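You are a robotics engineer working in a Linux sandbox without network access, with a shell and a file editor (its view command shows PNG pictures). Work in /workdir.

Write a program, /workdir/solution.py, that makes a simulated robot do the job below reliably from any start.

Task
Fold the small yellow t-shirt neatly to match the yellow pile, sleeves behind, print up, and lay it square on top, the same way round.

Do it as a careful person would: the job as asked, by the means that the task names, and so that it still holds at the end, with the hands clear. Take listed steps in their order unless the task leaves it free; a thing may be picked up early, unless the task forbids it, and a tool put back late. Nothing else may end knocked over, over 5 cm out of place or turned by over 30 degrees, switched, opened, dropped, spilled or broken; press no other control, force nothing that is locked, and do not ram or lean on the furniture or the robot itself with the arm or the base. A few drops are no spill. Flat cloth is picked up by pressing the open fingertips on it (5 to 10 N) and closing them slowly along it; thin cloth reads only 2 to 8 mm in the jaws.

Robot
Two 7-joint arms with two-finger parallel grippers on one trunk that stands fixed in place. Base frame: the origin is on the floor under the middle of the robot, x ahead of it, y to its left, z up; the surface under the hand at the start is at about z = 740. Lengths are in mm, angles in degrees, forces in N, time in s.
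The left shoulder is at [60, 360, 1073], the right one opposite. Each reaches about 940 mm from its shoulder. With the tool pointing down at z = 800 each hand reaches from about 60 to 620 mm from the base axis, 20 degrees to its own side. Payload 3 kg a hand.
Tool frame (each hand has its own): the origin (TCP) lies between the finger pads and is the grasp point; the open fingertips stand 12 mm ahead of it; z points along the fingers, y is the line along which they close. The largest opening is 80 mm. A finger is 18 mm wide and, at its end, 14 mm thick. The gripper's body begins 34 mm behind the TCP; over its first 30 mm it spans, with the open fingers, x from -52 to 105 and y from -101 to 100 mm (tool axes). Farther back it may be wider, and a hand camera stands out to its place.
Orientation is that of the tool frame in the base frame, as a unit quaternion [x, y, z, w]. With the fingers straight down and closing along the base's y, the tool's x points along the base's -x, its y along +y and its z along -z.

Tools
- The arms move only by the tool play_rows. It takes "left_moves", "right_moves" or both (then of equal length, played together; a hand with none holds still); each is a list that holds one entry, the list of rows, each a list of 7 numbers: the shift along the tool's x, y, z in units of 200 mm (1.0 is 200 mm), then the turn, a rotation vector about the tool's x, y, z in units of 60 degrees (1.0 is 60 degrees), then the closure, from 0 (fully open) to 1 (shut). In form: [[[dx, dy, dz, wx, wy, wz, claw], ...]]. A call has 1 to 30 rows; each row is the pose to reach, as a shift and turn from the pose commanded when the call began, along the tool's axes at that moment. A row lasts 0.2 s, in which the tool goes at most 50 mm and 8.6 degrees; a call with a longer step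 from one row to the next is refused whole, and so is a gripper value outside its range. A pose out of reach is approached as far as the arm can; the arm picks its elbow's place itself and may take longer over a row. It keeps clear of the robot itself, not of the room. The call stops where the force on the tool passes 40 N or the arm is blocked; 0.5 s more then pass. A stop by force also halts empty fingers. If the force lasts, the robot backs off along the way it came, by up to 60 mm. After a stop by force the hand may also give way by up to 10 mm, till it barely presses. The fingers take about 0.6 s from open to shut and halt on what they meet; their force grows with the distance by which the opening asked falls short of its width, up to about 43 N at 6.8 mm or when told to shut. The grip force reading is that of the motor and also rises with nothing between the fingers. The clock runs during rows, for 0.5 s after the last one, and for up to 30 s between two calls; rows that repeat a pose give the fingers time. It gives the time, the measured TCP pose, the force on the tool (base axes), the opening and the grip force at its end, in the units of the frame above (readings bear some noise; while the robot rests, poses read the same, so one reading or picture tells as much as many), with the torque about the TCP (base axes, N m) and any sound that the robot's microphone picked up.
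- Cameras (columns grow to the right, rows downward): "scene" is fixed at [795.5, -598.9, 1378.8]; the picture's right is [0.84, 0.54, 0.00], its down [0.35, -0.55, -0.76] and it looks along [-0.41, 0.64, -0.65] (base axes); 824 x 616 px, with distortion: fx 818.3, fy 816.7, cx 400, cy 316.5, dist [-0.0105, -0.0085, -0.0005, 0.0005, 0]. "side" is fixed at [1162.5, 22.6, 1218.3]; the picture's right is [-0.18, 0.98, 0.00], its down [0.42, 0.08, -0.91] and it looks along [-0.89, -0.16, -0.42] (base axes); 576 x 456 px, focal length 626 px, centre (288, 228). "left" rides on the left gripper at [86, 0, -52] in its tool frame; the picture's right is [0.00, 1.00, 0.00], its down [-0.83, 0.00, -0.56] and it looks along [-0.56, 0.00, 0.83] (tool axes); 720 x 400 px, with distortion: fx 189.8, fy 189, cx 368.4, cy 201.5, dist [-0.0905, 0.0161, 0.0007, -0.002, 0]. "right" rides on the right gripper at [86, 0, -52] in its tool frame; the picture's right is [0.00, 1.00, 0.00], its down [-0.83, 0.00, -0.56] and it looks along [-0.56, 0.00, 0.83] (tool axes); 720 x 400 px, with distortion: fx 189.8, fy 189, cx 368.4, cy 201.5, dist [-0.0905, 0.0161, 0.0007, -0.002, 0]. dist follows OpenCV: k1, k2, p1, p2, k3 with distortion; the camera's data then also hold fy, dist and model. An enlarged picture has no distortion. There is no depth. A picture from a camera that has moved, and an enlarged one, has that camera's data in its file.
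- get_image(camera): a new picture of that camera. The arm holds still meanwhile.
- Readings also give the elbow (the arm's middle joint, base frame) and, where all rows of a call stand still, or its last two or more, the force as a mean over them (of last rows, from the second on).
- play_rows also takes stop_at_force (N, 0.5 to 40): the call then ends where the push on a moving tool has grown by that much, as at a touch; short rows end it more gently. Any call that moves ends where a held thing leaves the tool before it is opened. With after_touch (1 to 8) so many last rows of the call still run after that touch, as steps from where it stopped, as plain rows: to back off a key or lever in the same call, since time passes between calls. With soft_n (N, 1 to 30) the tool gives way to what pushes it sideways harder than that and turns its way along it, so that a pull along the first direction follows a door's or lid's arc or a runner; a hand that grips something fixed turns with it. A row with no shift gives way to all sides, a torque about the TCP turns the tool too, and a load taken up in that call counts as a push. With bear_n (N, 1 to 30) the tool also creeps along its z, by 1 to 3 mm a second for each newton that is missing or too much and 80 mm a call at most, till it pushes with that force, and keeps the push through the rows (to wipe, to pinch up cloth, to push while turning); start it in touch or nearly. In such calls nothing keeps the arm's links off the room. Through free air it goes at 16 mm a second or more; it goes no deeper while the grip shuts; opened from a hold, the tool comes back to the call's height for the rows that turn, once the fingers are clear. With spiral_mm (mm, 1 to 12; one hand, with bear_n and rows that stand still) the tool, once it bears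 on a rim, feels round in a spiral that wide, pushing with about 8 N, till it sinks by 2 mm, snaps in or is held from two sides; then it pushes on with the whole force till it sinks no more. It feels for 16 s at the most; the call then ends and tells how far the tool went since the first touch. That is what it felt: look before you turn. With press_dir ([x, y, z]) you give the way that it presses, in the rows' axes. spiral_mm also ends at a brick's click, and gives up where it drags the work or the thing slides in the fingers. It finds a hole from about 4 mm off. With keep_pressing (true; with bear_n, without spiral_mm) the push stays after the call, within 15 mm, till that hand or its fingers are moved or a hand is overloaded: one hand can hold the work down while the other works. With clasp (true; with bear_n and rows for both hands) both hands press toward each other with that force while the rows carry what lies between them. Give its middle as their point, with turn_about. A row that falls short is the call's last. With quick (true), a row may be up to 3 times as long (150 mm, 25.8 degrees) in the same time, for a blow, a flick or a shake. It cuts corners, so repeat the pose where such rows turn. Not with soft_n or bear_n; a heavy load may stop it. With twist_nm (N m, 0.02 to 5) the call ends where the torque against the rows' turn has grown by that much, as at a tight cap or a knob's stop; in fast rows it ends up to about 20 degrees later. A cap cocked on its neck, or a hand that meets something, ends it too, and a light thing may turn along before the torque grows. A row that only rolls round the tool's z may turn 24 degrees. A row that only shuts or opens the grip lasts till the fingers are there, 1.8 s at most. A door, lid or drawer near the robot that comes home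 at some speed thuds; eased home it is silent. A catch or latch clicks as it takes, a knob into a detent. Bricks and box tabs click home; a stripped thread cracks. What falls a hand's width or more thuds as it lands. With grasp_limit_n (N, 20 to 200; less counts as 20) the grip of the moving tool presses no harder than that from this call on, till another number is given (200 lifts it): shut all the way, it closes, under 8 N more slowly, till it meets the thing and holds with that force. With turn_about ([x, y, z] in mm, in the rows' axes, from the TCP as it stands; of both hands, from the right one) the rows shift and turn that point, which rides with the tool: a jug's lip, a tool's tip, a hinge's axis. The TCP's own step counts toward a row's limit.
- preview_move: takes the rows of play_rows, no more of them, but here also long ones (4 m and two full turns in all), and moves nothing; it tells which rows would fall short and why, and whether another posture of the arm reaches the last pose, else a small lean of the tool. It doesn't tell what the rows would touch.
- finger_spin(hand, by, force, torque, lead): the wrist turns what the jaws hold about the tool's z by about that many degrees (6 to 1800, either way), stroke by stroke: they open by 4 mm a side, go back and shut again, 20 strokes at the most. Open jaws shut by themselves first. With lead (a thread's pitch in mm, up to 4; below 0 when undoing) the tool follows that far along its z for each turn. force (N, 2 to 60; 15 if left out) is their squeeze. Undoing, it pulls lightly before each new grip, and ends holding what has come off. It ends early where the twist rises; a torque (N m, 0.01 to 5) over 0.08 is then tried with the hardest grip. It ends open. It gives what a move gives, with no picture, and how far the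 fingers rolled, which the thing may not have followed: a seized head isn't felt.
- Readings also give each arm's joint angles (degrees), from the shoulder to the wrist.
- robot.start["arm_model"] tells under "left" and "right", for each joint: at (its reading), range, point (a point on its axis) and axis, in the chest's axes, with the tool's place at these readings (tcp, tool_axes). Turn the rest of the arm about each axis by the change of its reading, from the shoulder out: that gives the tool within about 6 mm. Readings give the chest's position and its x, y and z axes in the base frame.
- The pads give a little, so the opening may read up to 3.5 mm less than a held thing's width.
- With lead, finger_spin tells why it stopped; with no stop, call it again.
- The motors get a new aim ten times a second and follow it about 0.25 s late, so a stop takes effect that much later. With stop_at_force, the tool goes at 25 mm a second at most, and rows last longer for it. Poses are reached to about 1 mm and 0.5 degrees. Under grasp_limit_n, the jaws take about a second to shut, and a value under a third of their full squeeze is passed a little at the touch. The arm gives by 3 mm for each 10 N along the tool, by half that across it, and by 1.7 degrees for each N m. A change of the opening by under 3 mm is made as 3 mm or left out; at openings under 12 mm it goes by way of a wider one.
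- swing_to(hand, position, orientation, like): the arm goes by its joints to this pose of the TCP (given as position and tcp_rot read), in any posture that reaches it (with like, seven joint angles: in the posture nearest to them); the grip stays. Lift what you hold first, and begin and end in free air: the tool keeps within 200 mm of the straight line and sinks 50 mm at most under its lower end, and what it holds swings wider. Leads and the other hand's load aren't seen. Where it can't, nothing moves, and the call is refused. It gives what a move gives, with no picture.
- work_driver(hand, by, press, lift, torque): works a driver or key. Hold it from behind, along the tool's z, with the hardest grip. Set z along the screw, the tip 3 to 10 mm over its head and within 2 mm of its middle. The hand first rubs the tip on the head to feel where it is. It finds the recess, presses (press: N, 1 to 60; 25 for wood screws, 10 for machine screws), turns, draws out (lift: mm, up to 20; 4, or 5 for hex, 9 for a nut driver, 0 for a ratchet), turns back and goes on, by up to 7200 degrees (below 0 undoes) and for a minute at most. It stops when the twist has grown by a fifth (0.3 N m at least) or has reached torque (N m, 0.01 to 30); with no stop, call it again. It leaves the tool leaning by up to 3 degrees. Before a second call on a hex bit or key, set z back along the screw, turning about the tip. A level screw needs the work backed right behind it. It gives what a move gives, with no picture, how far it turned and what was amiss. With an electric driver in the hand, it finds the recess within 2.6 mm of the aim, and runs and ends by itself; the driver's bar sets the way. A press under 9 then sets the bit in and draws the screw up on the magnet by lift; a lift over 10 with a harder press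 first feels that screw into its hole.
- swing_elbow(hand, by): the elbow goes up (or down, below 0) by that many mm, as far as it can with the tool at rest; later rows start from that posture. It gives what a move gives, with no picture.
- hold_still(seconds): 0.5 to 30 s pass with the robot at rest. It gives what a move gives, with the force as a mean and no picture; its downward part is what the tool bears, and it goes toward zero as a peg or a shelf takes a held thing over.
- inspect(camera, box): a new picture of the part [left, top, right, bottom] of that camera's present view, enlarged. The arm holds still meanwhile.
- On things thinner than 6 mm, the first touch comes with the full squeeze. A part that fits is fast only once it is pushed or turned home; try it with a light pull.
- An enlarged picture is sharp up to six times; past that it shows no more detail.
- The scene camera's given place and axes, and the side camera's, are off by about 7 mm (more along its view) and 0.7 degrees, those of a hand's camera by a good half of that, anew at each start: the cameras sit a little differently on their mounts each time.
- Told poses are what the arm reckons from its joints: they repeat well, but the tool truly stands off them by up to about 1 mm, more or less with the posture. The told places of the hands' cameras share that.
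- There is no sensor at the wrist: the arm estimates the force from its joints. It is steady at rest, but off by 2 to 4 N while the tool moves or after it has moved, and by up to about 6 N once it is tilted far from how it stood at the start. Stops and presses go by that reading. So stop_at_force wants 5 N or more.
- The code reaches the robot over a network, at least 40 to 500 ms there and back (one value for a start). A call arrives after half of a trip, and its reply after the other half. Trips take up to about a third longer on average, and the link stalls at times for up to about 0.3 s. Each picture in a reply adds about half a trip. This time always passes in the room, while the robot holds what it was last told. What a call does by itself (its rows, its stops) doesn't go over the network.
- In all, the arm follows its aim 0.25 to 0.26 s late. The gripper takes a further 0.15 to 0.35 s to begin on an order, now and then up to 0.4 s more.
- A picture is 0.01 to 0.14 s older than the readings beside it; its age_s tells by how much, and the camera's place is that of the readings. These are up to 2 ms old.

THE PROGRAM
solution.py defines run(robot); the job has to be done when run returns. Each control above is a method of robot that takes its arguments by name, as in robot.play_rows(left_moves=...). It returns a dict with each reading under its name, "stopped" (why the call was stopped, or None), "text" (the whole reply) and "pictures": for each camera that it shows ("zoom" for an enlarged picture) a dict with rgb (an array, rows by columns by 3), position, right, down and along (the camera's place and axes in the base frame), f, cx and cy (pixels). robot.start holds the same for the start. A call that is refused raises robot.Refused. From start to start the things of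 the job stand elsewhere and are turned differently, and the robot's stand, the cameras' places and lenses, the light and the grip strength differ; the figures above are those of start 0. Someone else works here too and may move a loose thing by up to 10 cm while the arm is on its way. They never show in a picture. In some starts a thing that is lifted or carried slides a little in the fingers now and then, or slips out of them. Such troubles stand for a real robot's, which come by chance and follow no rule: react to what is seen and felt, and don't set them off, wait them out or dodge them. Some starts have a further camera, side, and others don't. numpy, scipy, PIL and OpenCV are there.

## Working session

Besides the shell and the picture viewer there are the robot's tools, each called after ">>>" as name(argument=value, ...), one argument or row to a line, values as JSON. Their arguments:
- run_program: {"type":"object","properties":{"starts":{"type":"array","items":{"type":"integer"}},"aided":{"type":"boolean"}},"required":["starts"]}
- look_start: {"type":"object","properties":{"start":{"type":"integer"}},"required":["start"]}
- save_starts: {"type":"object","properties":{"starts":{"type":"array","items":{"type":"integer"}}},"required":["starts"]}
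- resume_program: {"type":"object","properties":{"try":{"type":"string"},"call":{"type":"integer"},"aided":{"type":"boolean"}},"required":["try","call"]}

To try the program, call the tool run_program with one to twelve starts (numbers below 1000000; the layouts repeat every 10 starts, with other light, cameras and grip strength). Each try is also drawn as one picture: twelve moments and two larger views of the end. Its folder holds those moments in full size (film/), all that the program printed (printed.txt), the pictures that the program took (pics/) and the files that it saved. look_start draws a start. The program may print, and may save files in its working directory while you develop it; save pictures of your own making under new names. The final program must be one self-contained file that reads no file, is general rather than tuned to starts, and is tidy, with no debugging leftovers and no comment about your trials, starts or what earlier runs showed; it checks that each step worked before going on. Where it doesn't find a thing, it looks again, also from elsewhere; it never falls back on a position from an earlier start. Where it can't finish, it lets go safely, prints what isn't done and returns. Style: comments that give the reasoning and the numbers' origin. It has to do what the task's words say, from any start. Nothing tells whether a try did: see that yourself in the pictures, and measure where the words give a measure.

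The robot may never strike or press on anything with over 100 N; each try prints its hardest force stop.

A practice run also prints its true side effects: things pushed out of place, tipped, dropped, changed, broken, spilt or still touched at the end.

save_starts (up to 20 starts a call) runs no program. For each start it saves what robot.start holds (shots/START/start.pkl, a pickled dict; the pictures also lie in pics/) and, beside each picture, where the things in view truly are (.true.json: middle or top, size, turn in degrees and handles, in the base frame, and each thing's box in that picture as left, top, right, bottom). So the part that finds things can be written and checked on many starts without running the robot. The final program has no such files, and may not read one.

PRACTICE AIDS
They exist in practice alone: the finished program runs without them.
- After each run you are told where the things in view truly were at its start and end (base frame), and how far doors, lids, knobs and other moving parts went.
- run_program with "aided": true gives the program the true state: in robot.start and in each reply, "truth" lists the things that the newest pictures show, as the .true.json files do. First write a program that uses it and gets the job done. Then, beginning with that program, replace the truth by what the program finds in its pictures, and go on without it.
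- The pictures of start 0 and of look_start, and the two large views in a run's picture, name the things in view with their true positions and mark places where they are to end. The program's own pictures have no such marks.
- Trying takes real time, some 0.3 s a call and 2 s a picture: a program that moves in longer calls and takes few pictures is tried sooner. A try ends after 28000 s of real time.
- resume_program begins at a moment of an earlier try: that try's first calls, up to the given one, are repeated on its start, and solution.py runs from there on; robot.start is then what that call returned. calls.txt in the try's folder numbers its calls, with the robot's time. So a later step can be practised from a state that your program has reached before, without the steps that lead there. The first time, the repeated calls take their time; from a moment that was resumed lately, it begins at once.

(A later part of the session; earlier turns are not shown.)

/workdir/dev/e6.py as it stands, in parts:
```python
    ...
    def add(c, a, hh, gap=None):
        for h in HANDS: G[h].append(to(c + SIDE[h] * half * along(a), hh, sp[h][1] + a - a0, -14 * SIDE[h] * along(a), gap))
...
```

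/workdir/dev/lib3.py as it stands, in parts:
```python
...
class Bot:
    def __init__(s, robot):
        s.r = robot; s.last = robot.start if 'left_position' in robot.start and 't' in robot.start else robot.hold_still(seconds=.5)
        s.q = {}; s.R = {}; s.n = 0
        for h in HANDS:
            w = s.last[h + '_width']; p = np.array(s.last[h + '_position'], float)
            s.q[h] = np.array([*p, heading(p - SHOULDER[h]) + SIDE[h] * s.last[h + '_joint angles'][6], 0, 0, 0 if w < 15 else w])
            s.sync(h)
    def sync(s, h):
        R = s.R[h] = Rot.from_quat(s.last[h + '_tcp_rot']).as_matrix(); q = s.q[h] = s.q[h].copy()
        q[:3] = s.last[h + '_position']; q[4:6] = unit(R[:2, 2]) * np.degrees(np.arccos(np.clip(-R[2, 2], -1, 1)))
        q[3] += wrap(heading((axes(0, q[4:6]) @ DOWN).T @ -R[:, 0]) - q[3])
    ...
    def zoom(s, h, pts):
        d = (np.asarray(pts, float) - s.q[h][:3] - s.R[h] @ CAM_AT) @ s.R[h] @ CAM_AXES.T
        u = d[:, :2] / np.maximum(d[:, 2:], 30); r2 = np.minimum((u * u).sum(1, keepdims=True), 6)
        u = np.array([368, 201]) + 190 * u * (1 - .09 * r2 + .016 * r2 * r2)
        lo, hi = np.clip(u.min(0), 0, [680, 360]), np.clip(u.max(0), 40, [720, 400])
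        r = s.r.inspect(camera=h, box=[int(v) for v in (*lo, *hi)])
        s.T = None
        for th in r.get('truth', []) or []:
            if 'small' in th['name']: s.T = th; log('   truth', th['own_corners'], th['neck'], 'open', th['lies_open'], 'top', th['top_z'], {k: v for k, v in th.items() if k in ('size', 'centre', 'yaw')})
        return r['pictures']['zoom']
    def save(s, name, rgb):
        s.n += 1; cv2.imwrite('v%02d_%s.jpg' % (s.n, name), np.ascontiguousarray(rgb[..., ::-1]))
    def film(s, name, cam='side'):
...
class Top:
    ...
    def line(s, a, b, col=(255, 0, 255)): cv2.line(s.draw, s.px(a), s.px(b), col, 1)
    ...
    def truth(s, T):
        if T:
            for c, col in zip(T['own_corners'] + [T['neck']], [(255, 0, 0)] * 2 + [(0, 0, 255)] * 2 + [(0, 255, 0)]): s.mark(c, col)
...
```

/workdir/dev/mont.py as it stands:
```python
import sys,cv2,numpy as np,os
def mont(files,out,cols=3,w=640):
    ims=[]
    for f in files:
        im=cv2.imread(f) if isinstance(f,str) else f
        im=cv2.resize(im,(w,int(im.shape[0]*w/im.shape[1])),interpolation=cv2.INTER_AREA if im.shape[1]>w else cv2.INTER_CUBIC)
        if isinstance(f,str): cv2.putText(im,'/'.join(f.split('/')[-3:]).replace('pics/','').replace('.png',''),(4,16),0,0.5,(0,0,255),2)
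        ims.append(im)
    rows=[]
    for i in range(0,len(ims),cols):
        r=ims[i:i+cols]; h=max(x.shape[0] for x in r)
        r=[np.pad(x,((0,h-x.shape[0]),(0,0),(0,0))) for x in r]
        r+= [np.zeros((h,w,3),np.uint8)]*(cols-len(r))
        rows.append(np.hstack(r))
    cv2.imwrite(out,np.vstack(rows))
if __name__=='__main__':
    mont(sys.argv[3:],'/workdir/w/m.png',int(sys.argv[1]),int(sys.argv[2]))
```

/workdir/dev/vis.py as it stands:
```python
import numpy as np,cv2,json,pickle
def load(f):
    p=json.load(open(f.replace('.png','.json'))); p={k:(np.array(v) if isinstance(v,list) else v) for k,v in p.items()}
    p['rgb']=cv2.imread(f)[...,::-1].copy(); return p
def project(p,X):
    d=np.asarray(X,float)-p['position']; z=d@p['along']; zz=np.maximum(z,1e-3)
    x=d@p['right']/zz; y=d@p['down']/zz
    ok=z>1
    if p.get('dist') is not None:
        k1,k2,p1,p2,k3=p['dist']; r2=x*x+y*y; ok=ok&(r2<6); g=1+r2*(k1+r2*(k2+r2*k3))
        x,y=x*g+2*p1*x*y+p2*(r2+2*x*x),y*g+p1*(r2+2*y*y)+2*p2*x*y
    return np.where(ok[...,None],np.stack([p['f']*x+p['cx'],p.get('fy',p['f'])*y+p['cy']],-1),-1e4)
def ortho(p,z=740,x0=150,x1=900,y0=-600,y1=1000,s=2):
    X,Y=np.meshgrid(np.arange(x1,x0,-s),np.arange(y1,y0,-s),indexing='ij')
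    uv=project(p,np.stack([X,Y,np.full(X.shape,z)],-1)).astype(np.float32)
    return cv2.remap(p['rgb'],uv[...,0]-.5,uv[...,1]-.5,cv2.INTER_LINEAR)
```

```bash
cd /workdir; python3 dev/mont.py 2 800 start0/pics/000_scene.png start0/pics/000_side.png runs/009_start40/pics/002_left.png runs/009_start40/pics/003_right.png; ls runs/007_start37 runs/010_start37 runs/010_start37/pics; cat dev/lib2.py | sed -n 1,200p | grep -n "def far_tip" -A22
```

```text
runs/007_start37:
calls.txt
film
film.png
log.txt
pics
printed.txt
solution.py
v01_diag.jpg
v02_flat.jpg
v03_flap1.jpg
v04_strip.jpg
v05_half.jpg
v06_end.jpg

runs/010_start37:
calls.txt
film
film.png
log.txt
pics
printed.txt
solution.py
v01_strip.jpg
v02_side.jpg
v03_side.jpg
v04_scene.jpg
v05_end.jpg
v06_side.jpg
v07_scene.jpg

runs/010_start37/pics:
039_zoom.json
039_zoom.png
048_zoom.json
048_zoom.png
049_side.json
049_side.png
056_side.json
056_side.png
057_scene.json
057_scene.png
061_zoom.json
061_zoom.png
062_side.json
062_side.png
063_scene.json
063_scene.png
159:def far_tip(top, mask, origin, inset=22):
160-    P = top.XY[mask]; d = np.linalg.norm(P - origin[:2], axis=1); tip = P[np.argmax(d)]
161-    inward = unit(P[np.linalg.norm(P - tip, axis=1) < 45].mean(0) - tip)
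162-    return tip, inward
163-
164-import os, re
165-START = int((re.findall(r'start(\d+)', os.getcwd()) or [0])[-1])
166-def pile_of(robot):
167-    t = max((t for t in robot.start['truth'] if 'folded' in t['name']), key=lambda t: t['centre'][2])
168-    return np.array(t['centre'][:2]), t['yaw'] + 90
169-def pinch(b, spots, opening=55, h0=12.8, pre=None, tries=2):
170-    """spots: hand -> (xy, euler)."""
171-    c = 1 - opening / 80
172-    for k in range(tries):
173-        b.move(step=[48, 30, 6], **{h: [(at(xy, 90), e, c), (at(xy, h0 + 8),), (at(xy, h0 - k),)] for h, (xy, e) in spots.items()})
174-        dz = {h: np.clip((b.last[h + '_wrist_force'][2] - 7) * .3, -1.5, 5) for h in spots}
175-        b.move(n=[1, 3, 1, 2], **{h: [(at(xy, h0 - k + dz[h]),), (at(xy + [.5, 0], h0 - k + dz[h]), None, .85), (None, None, 1), (at(xy, h0 + 15),)] for h, (xy, e) in spots.items()})
176-        spots = {h: s for h, s in spots.items() if b.last[h + '_width'] < 1.2}
177-        if not spots: return True
178-        log('EMPTY', spots)
179-    return False
180-HALF = np.array([(0, 0), (-13, 48), (-3, 55), (22, 135), (80, 250), (163, 208), (150, 156), (390, 156), (390, 0)], float)
181-def dense(poly, step=6):
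```

View /workdir/w/m.png

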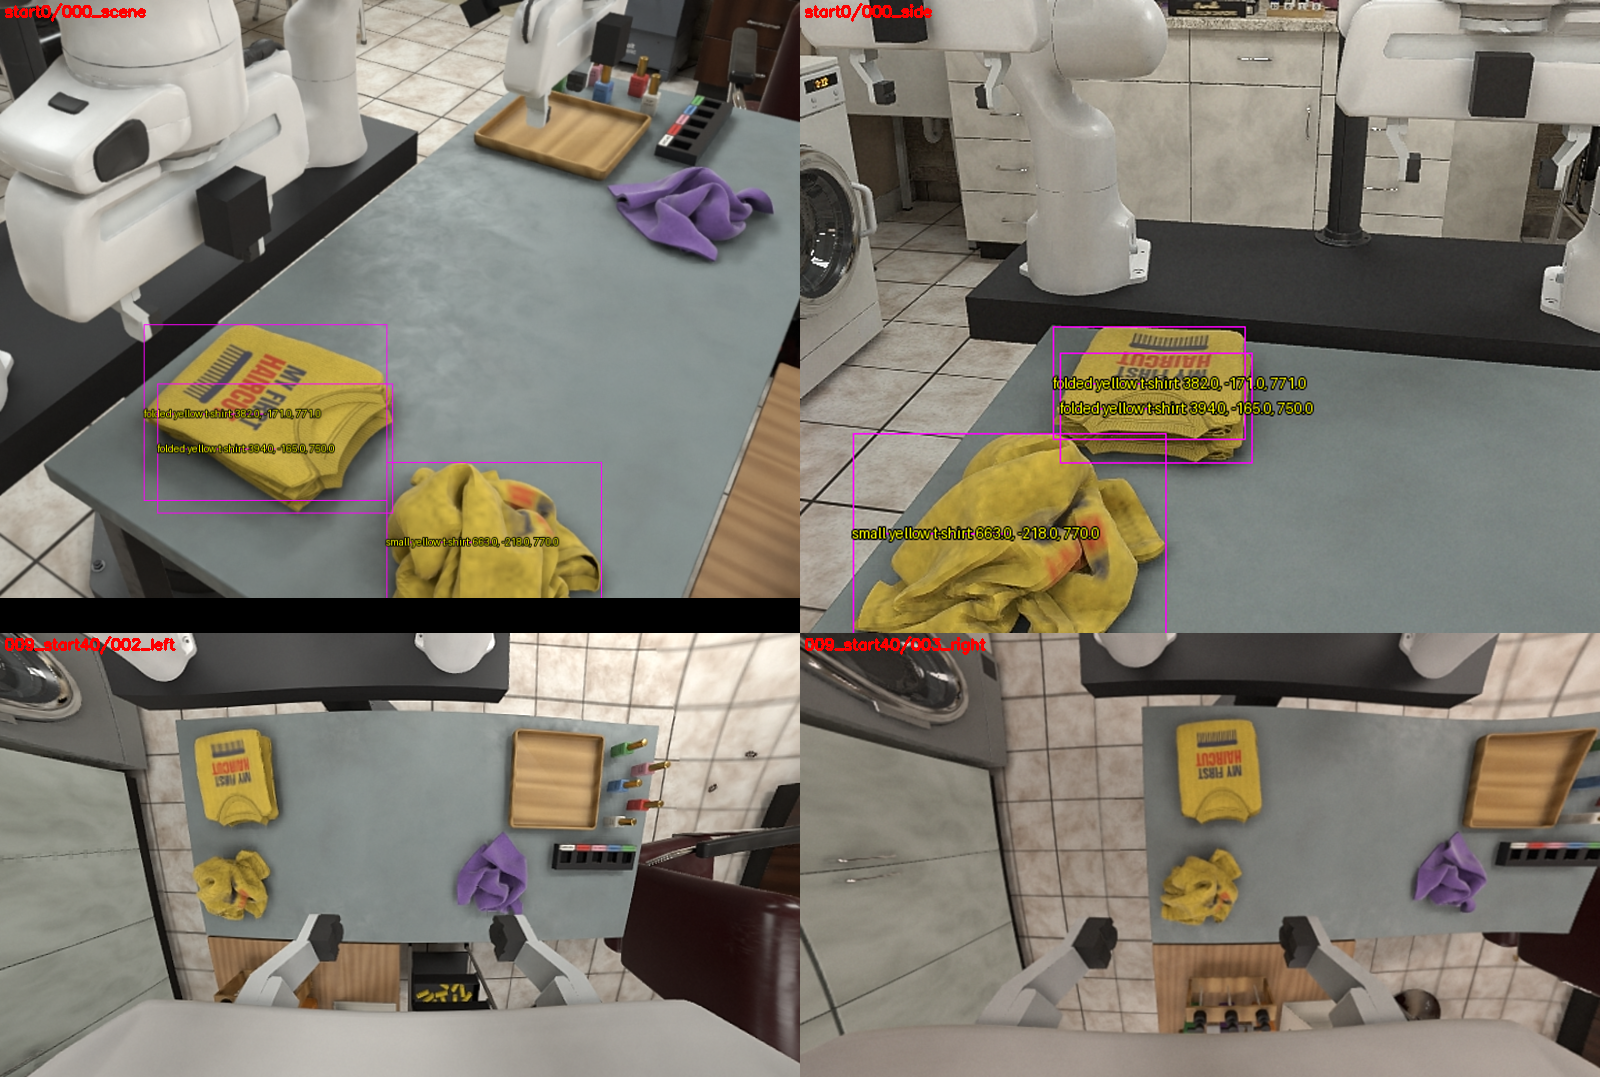

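```bash
cd /workdir; cat > w/o1.py <<'E'
import sys; sys.path.insert(0,'dev')
from vis import *; from mont import mont
ims=[]
for s in range(40,50):
    a=ortho(load(f'runs/009_start{s}/pics/002_left.png'),x0=100,x1=1000,y0=-600,y1=1100,s=3)
    a=a[...,::-1].copy()
    for x in range(200,1000,200): cv2.line(a,(0,(1000-x)//3),(10,(1000-x)//3),(0,0,255),1); cv2.putText(a,str(x),(12,(1000-x)//3+4),0,.35,(0,0,255))
    for y in range(-400,1100,200): cv2.putText(a,str(y),((1100-y)//3-10,295),0,.35,(0,255,255))
    cv2.putText(a,str(s),(4,16),0,.6,(255,0,0),2)
    ims.append(a)
mont(ims,'w/m.png',3,566)
E
python3 w/o1.py; python3 - <<'E'
import sys; sys.path.insert(0,'/workdir/dev')
from mont import mont
import glob
f=sorted(glob.glob('/workdir/runs/007_*/v01_diag.jpg'))
mont(f,'/workdir/w/m2.png',4,400)
f=sorted(glob.glob('/workdir/runs/007_*/v02_flat.jpg'))
mont(f,'/workdir/w/m3.png',4,400)
E
```

```text
(no output)
```

View /workdir/w/m.png

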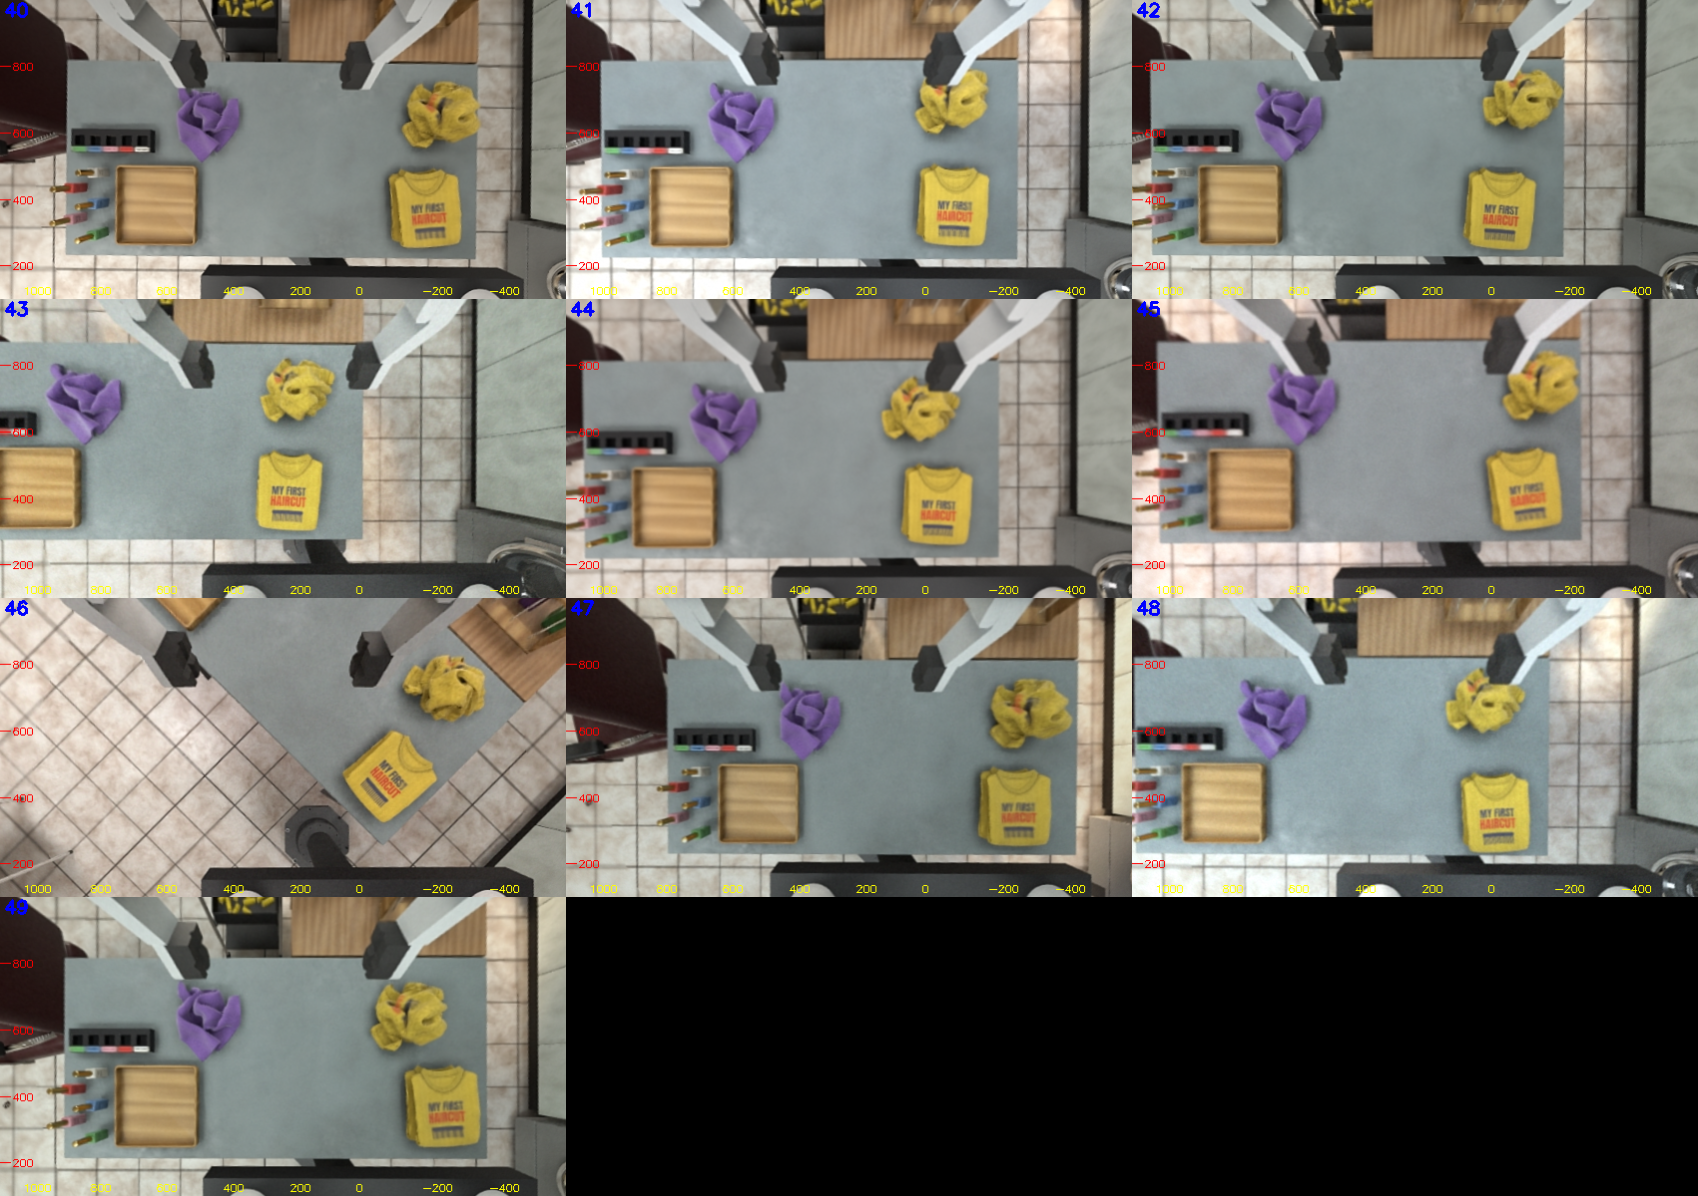

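View /workdir/w/m2.png

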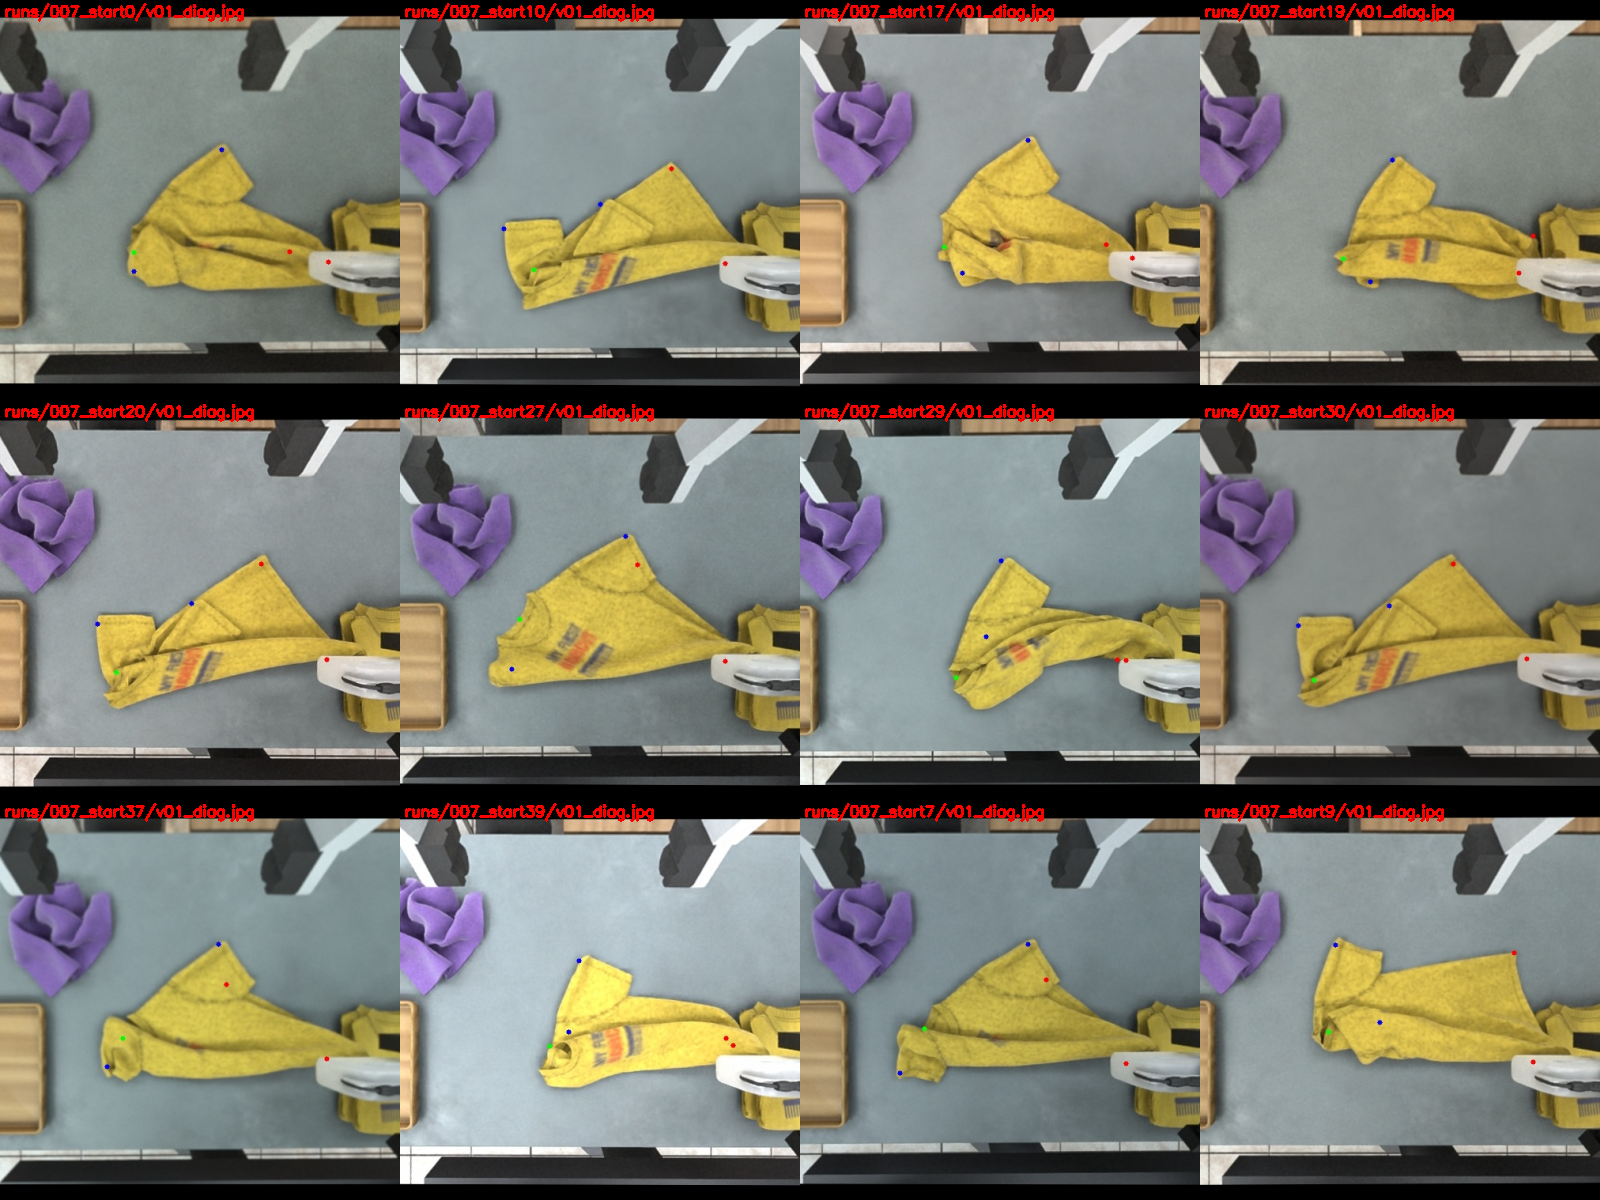

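View /workdir/w/m3.png

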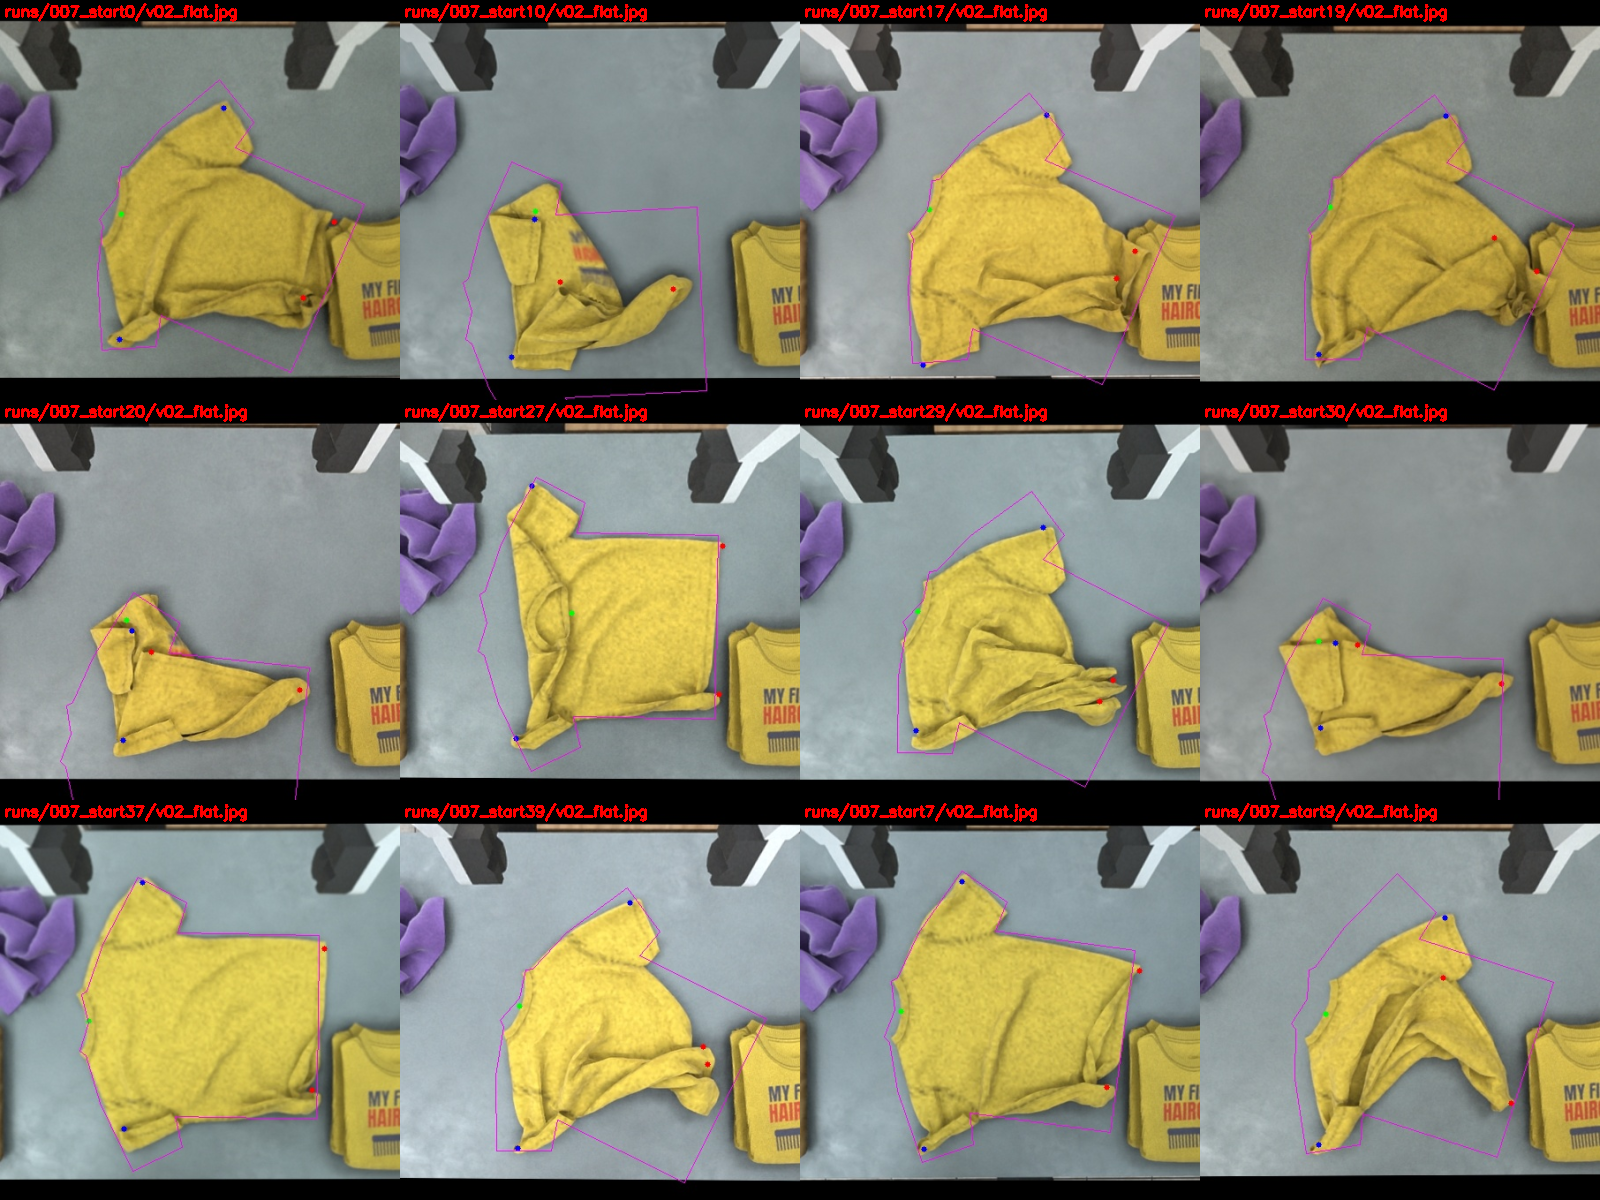

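```bash
cd /workdir; python3 dev/mont.py 3 560 runs/007_start37/v02_flat.jpg runs/007_start37/v03_flap1.jpg runs/010_start37/v01_strip.jpg runs/010_start37/v02_side.jpg runs/010_start37/v05_end.jpg runs/010_start37/v06_side.jpg; cat runs/010_start37/log.txt | cut -c1-220; python3 dev/armfit.py 2>&1 | sed -n 17,34p; cat runs/010_start37/printed.txt | head -30
```

```text
   truth [[463.0, -125.0, 761.0], [364.0, -134.0, 745.0], [324.0, 207.0, 755.0], [497.0, 158.0, 766.0]] [507.0, 266.0, 742.0] open 0.6 top 772.0 {'centre': [459.0, 79.0, 747.0]}
{'left': np.float64(75.9257176476748), 'right': np.float64(48.23492564261781)}
t=115.4 (+4.6, 16 rows) real 12 L [569.4 216.6 756.3] w50.1 F[ 0.3  1.7 10. ] R [ 530.4 -103.6  756.1] w49.9 F[-0.9  0.4  5.2]
t=118.3 (+2.9, 4 rows) real 29 L [568.7 217.  767.5] w5.2 F[1.7 1.  0.5] R [ 529.4 -104.4  767.9] w4.9 F[-0.2  1.  -2.4]
t=125.2 (+6.9, 30 rows) real 63 L [646.4 182.6 904.3] w5.2 F[1.8 1.2 0.8] R [ 528.5 -119.2  904.5] w4.9 F[-0.8 -0.7 -2.5]
t=130.1 (+4.9, 15 rows) real 36 L [452.4 252.5 859.4] w40.0 F[0.2 0.5 1.3] R [349.9 -53.2 859.1] w39.8 F[-2.  -0.1 -1.9]
t=133.9 (+3.8, 15 rows) real 4 L [ 525.9   74.4 1056.9] w77.5 F[1.6 1.7 2. ] R [ 449.2 -330.3 1070. ] w39.8 F[-1.8 -0.1 -0.9]
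   truth [[400.0, -106.0, 742.0], [508.0, -155.0, 750.0], [507.0, 179.0, 745.0], [582.0, 175.0, 745.0]] [552.0, 265.0, 742.0] open 0.53 top 769.0 {'centre': [507.0, 81.0, 749.0]}
fit [ 563.5  252.7 -108.2] mean 7.395960008344674
width 182.63371616251257
t=140.1 (+6.2, 21 rows) real 5 L [407.1 224.8 939. ] w77.5 F[-0.6  0.7  1. ] R [ 632.2 -169.3  940.2] w39.8 F[ 0.6 -0.1 -2.7]
t=143.0 (+2.9, 10 rows) real 10 L [438.2  73.5 758.1] w49.5 F[-1.4  0.4  8. ] R [573.6  30.4 757.5] w49.7 F[-2.   0.3  2.2]
t=150.1 (+7.1, 5 rows) real 65 L [437.3  73.6 771. ] w5.5 F[-0.6  0.8  0.4] R [572.8  30.5 770.3] w6.4 F[ 0.2 -0.7 -4.7]
t=155.8 (+5.7, 20 rows) real 53 L [ 507.2 -167.1 1036.3] w5.3 F[0.8 1.5 0.1] R [ 503.6 -310.  1035. ] w6.2 F[-0.1 -0.7 -2.4]
t=163.7 (+7.9, 23 rows) real 75 L [ 262.9 -164.3  900.6] w45.2 F[0.7 1.2 1.3] R [ 258.8 -305.6  899.5] w45.0 F[ 0.7  1.6 -5.3]
t=167.2 (+3.5, 12 rows) real 5 R [ 401.2 -236.5  986.3] w79.8 F[-0.1 -0.6 -4.1] L [ 448.9  329.8 1069. ] w45.2 F[-0.1 -0.6  0.8]
   truth [[410.0, -188.0, 799.0], [414.0, -335.0, 780.0], [409.0, -251.0, 796.0], [415.0, -239.0, 787.0]] [477.0, -247.0, 783.0] open 0.34 top 818.0 {'centre': [354.0, -235.0, 794.0]}
('body', 'body') [119.3 128.5 136.3 149.2]
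[20.  69.6 54.2 65.3] 308.1880774457405
-40 16 13
-30 26 20
-20 28 23
-10 35 17
0 53 16
10 80 11
20 121 10
30 115 6
40 139 6
50 100 2
60 77 0
1838 2
120 {'joint 2, 4': 20, "would meet the robot's body": 27, 'joint 4': 11, 'ok': 2}
140 {'joint 2, 4': 50, "would meet the robot's body": 47, 'ok': 12, 'joint 4': 34, 'joint 4, 6': 1}
160 {'ok': 160, 'joint 2, 4': 35, 'joint 4': 26, "would meet the robot's body": 63}
180 {'ok': 311, 'joint 1, 7': 1, "would meet the robot's body": 2, 'joint 2, 4': 1}
```

View /workdir/w/m.png

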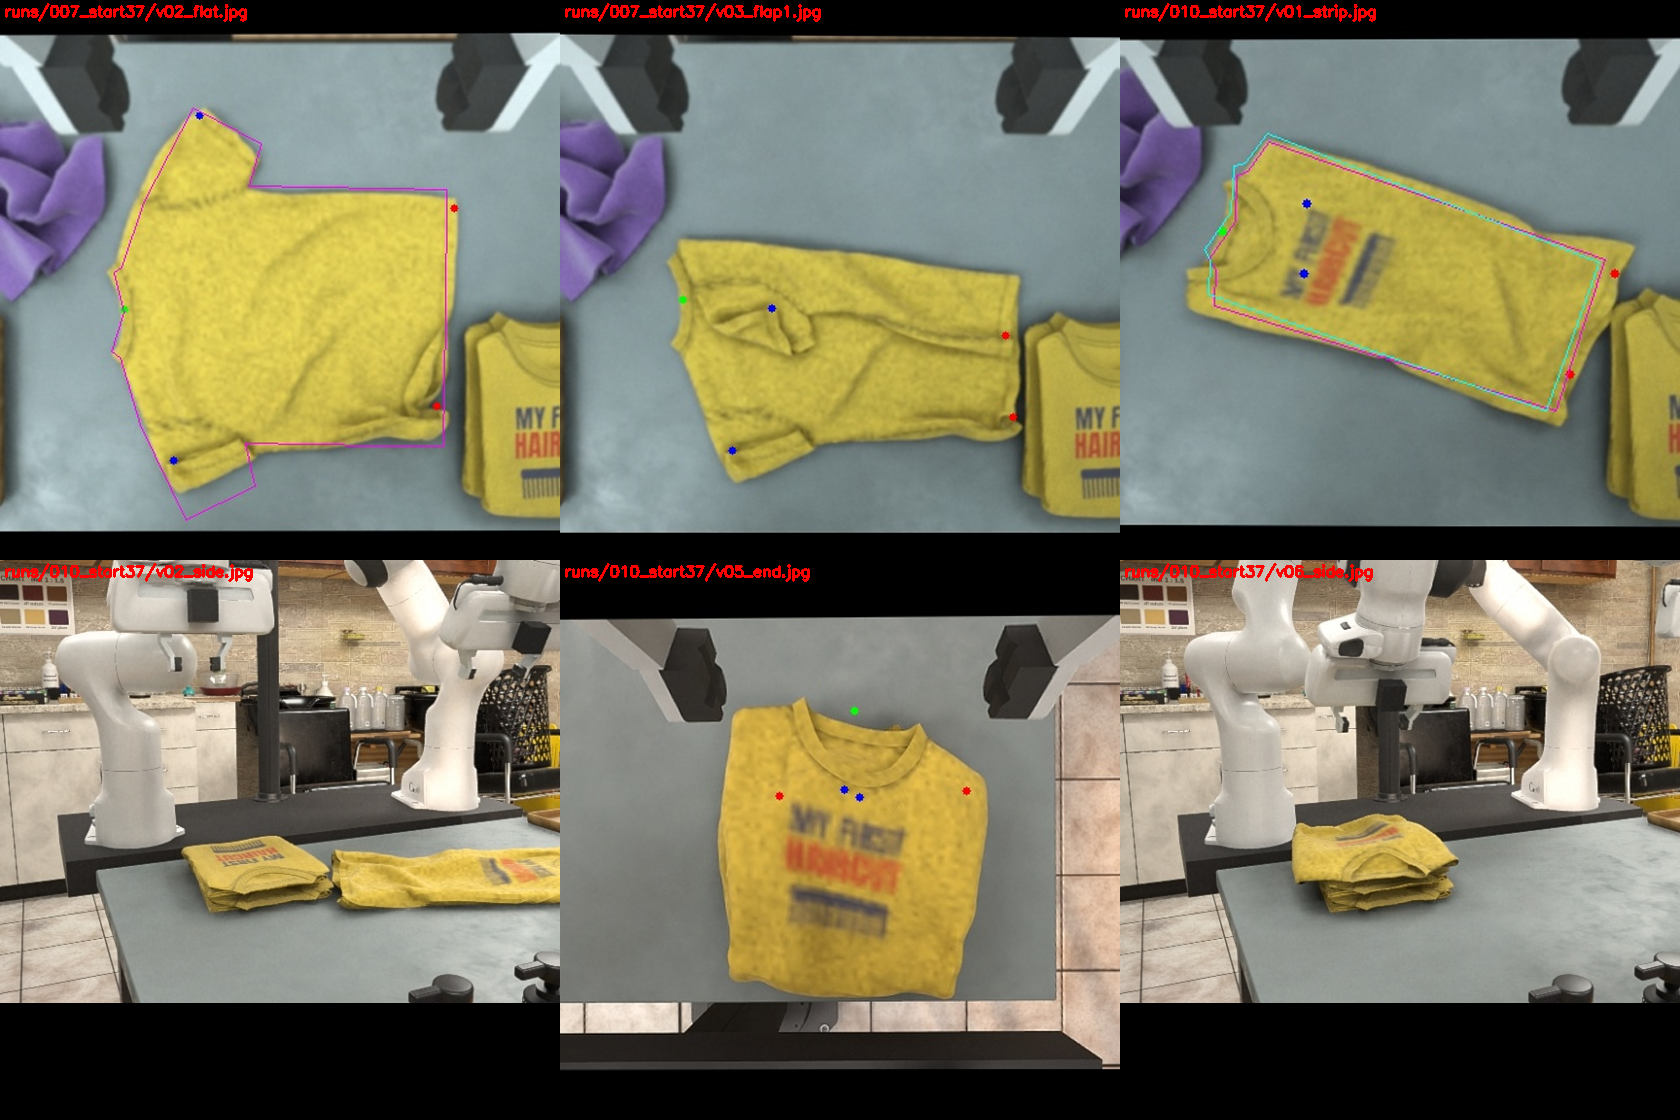

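```bash
mkdir -p /workdir/dev && cd /workdir && cat > dev/main.py <<'E'
"""Fold the yellow t-shirt like those on the yellow pile and lay it on top of them.

1. Open it out.  What hangs lowest from any grip is a corner, so a few regrasps end with
   two opposite corners in the hands.  Laid down by these, the shirt shows a third corner,
   and laid down by a sleeve and the hem corner under it, it lies flat.
2. Fold the sides.  Hung from one lengthwise crease, that side falls behind; the other side
   is laid on the table first and the body is draped back over it, print up.
3. Fold it in half.  Picked up across its middle and trailed onto the pile, the hem half
   ends under the collar half.
Each step ends with a look, and what is seen decides the next one.

Places on the table are complex numbers x + iy, directions are complex numbers of length 1,
and heights count from the table top.  Lengths are in mm, angles in degrees.
"""
import cv2
import numpy as np
from scipy import ndimage
from scipy.optimize import least_squares
from scipy.spatial.transform import Rotation
import os, re, time  #D
np.set_printoptions(precision=1, suppress=True, linewidth=220)  #D
_LOG = open('log.txt', 'w'); _N = [0]  #D
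START = int((re.findall(r'start(\d+)', os.getcwd()) or [0])[-1])  #D
def log(*a): print(*[np.round(v, 2) if isinstance(v, (float, complex)) else v for v in a], file=_LOG, flush=True)  #D
def save(name, rgb): _N[0] += 1; cv2.imwrite('v%02d_%s.jpg' % (_N[0], name), np.ascontiguousarray(rgb[..., ::-1]))  #D

# The robot, from its description.
HANDS = ('left', 'right')
OTHER = {'left': 'right', 'right': 'left'}
SIDE = {'left': 1, 'right': -1}
SHOULDER = {'left': 60 + 360j, 'right': 60 - 360j}
TABLE = 740.0
SHOULDER_HEIGHT = 1073.0 - TABLE
CAMERA_AT = np.array([86.0, 0.0, -52.0])
CAMERA_AXES = np.array([[0, 1, 0], [-0.826, 0, -0.563], [-0.563, 0, 0.826]])
# Distance from shoulder to wrist that the elbow's range allows, less 15 mm at each end.
STRETCH = (207, 707)
# Turn of the hand against the arm's direction that the last joint allows, less 15 degrees.
YAW_RANGE = {'left': (-194, 104), 'right': (-104, 194)}

# The shirt's measures as u + iv: u runs from the back of the neck to the hem, v across.
COLLAR, SHOULDER_SEAM = -13 + 49j, 20 + 135j
SLEEVE_TIP, CUFF_END, ARMPIT, HEM_CORNER = 90 + 245j, 163 + 192j, 150 + 152j, 402 + 150j
BAND = 122                     # u of the middle of the print's red line
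# A folded shirt of the pile, about its middle: its red line, its size and its thickness.
PILE_BAND, PILE_LENGTH, PILE_WIDTH, LAYER = 25, 222, 182, 21

FEASIBLE = 7                   # a plan that costs more breaks a limit of the arms or the table
TIME_LIMIT = 1500              # s; no new attempt is begun after this
TIME_LIMIT = 300  #D


class Mishap(Exception):
    """A step didn't work out; the shirt is opened out anew."""


# ---------------------------------------------------------------------------- geometry

def cis(angle):
    return np.exp(1j * np.radians(angle))


def deg(z):
    return np.angle(z, deg=True)


def unit(z):
    return z / (np.abs(z) + 1e-9)


def dot(a, b):
    return (a * np.conj(b)).real


def mirrored(half):
    """The closed outline of which these points are one half."""
    half = np.array(half, complex)
    return np.concatenate([half, np.conj(half[::-1])])


def along_outline(corners, step):
    return np.concatenate([np.linspace(a, b, int(abs(b - a) / step) + 1, endpoint=False)
                           for a, b in zip(corners, np.roll(corners, -1))])


FLAT = mirrored([2 + 15j, COLLAR, -3 + 56j, SHOULDER_SEAM, SLEEVE_TIP, CUFF_END, ARMPIT, HEM_CORNER])
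FOLDED = mirrored([-98 + 15j, -111 + 49j, -102 + 58j, -90 + 91j, 100 + 91j, 111 + 80j])


class Frame:
    """Axes on the table: an origin and the direction of u."""

    def __init__(self, origin, axis):
        self.origin, self.axis = origin, axis

    def __call__(self, local):
        return self.origin + self.axis * local

    def local(self, place):
        return (place - self.origin) / self.axis


# ---------------------------------------------------------------------------- the arms

def tool_axes(yaw, lean):
    """Fingers down and turned by yaw, then pointing toward `lean` by its length in degrees.

    They close along i * cis(yaw), and the camera is on the side -cis(yaw).
    """
    tilt = Rotation.from_rotvec([lean.imag, -lean.real, 0], degrees=True)
    return (tilt * Rotation.from_euler('z', yaw, degrees=True)).as_matrix() @ np.diag([-1.0, 1, -1])


def stretch(hand, place, height, lean):
    """Distance from shoulder to wrist; the wrist is 207 behind the TCP and 88 off its axis."""
    tilt = np.radians(np.abs(lean))
    level, up = np.sin(tilt) * unit(lean), -np.cos(tilt)
    away, rise = SHOULDER[hand] - place + 207 * level, SHOULDER_HEIGHT - height + 207 * up
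    axial = dot(away, level) + rise * up
    return np.hypot(axial, np.sqrt(np.abs(away) ** 2 + rise ** 2 - axial ** 2) - 88)


def overstretch(hand, place, height, lean):
    length = stretch(hand, place, height, lean)
    return np.maximum(length - STRETCH[1], STRETCH[0] - length)


def allowed_yaw(hand, place, yaw):
    return np.clip(yaw, *(deg(place - SHOULDER[hand]) + np.array(YAW_RANGE[hand])))


def to(place=np.nan, height=np.nan, yaw=np.nan, lean=np.nan, gap=np.nan):
    """A way point of one hand; what is left out stays as it is."""
    return np.array([place, height, yaw, lean, gap], complex)


def parked(hand):
    """Out of the other arm's way and above all that stands on the table."""
    return to(430 + 480j * SIDE[hand], 330, 0, 0)


def viewing(hand, target, height):
    """The pose that has the camera over the target, or as near to that as the arm gets."""
    distance, outward = abs(target - SHOULDER[hand]), unit(target - SHOULDER[hand])
    radius = np.clip(distance, 300, 560)
    # The fingers hide the far rim of the picture, so its middle aims 17 degrees past the
    # target; the camera itself looks 34 degrees ahead of the fingers.
    lean = (np.degrees(np.arctan2(distance - radius, height)) - 17) * outward
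    x, y, z = tool_axes(deg(outward), lean) @ CAMERA_AT
    return to(SHOULDER[hand] + radius * outward - complex(x, y), height - z, deg(outward), lean, 80)


class Arms:
    """Plays way points as rows and keeps track of the commanded poses and of what is held."""

    def __init__(self, robot):
        self.robot, self.reading = robot, robot.start
        if 't' not in self.reading: self.reading = robot.hold_still(seconds=.5)  #D
        self.pose, self.axes, self.holding = {}, {}, set()
        for hand in HANDS:
            self.pose[hand] = to(yaw=0, gap=self.reading[hand + '_width'])
            self.pose[hand][2] = deg(complex(*self.reading[hand + '_position'][:2]) - SHOULDER[hand]) + SIDE[hand] * self.reading[hand + '_joint angles'][6]  #D
            self.take_reading(hand)

    def place(self, hand):
        return self.pose[hand][0]

    def height(self, hand):
        return self.pose[hand][1].real

    def yaw(self, hand):
        return self.pose[hand][2].real

    def has_cloth(self, hand):
        """Shut on nothing the jaws read 0, on one layer 2 mm."""
        return self.reading[hand + '_width'] > 1

    def take_reading(self, hand):
        x, y, z = self.reading[hand + '_position']
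        axes = Rotation.from_quat(self.reading[hand + '_tcp_rot']).as_matrix()
        lean = unit(complex(*axes[:2, 2])) * np.degrees(np.arccos(min(1, -axes[2, 2])))
        upright = tool_axes(0, lean).T @ axes
        yaw = self.yaw(hand) + deg(complex(upright[0, 0], -upright[1, 0]) / cis(self.yaw(hand)))
        self.pose[hand] = to(complex(x, y), z - TABLE, yaw, lean, self.pose[hand][4])
        self.axes[hand] = axes

    @staticmethod
    def reachable_axes(hand, pose):
        """The pose's axes, leaning out or in by as much as it takes to reach its place."""
        place, height, yaw, lean = pose[0], pose[1].real, pose[2].real, pose[3]
        far = stretch(hand, place, height, lean) > np.mean(STRETCH)
        leans = lean + (1 if far else -1) * unit(place - SHOULDER[hand]) * np.arange(90)
        # Near the table the hand's body, 105 from its axis, limits the lean.
        leans = leans[np.abs(leans) <= max(abs(lean), min(60, 28 + height / 4))]
        lean = leans[np.argmin(np.maximum(overstretch(hand, place, height, leans), 0))]
        return tool_axes(allowed_yaw(hand, place, yaw), lean)

    def steps(self, ways, speeds):
        """Cut the ways into steps that a row allows (50 mm and 8.6 degrees), both hands abreast."""
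        pose, axes, steps = dict(self.pose), dict(self.axes), []
        for k in range(max(map(len, ways.values()))):
            goal = {hand: np.where(np.isnan(way[k]), pose[hand], way[k]) if k < len(way) else pose[hand]
                    for hand, way in ways.items()}
            change = np.abs([goal[hand] - pose[hand] for hand in ways])
            count = max(np.hypot(change[:, 0], change[:, 1]).max() / speeds[min(k, len(speeds) - 1)],
                        np.hypot(change[:, 2], change[:, 3]).max() / 8, 1)
            for left in range(int(np.ceil(count)), 0, -1):
                aim = {hand: pose[hand] + (goal[hand] - pose[hand]) / left for hand in ways}
                turn = {hand: Rotation.from_matrix(axes[hand].T @ self.reachable_axes(hand, aim[hand]))
                        for hand in ways}
                parts = int(np.degrees(max(t.magnitude() for t in turn.values())) / 8.4) + 1
                for share in np.arange(1, parts + 1) / parts:
                    steps.append({hand: (pose[hand] + share * (aim[hand] - pose[hand]),
                                         axes[hand] @ Rotation.from_rotvec(share * turn[hand].as_rotvec()).as_matrix())
                                  for hand in ways})
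                for hand in ways:
                    pose[hand], axes[hand] = steps[-1][hand]
        return steps

    def row(self, hand, pose, axes):
        change = pose - self.pose[hand]
        shift = self.axes[hand].T @ [change[0].real, change[0].imag, change[1].real]
        turn = Rotation.from_matrix(self.axes[hand].T @ axes).as_rotvec(degrees=True)
        return [float(v) for v in (*shift / 200, *turn / 60, np.clip(1 - pose[4].real / 80, 0, 1))]

    def move(self, speeds=(48,), **ways):
        """Lead each hand through its way points; speeds are in mm a row, one for each leg."""
        steps = self.steps(ways, speeds)
        for first in range(0, len(steps), 30):
            chunk = steps[first:first + 30]
            self.reading = self.robot.play_rows(
                **{hand + '_moves': [[self.row(hand, *step[hand]) for step in chunk]] for hand in ways})
            trouble = self.reading['stopped']
            for hand in ways:
                self.pose[hand], self.axes[hand] = chunk[-1][hand]
                x, y, z = self.reading[hand + '_position']
                miss = np.hypot(abs(complex(x, y) - self.place(hand)), z - TABLE - self.height(hand))
                if miss > 4: log('   MISS', hand, miss, self.pose[hand])  #D
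                if miss > 4 or self.reading['stopped']:
                    self.take_reading(hand)
                if miss > 25:
                    trouble = trouble or f'the {hand} arm fell short'
                if self.pose[hand][4].real > 10:
                    self.holding.discard(hand)
            log('  t=%.1f (%d rows)' % (self.reading['t'], len(chunk)), *[f"{h[0].upper()} {np.round(self.reading[h + '_position'])} y{self.yaw(h):.0f} w{self.reading[h + '_width']} F{np.array(self.reading[h + '_wrist_force'])}" for h in ways])  #D
            if trouble: log('   TEXT', [l for l in self.reading['text'].split('\n') if not l.startswith(('left_', 'right_', 'chest', 't:'))])  #D
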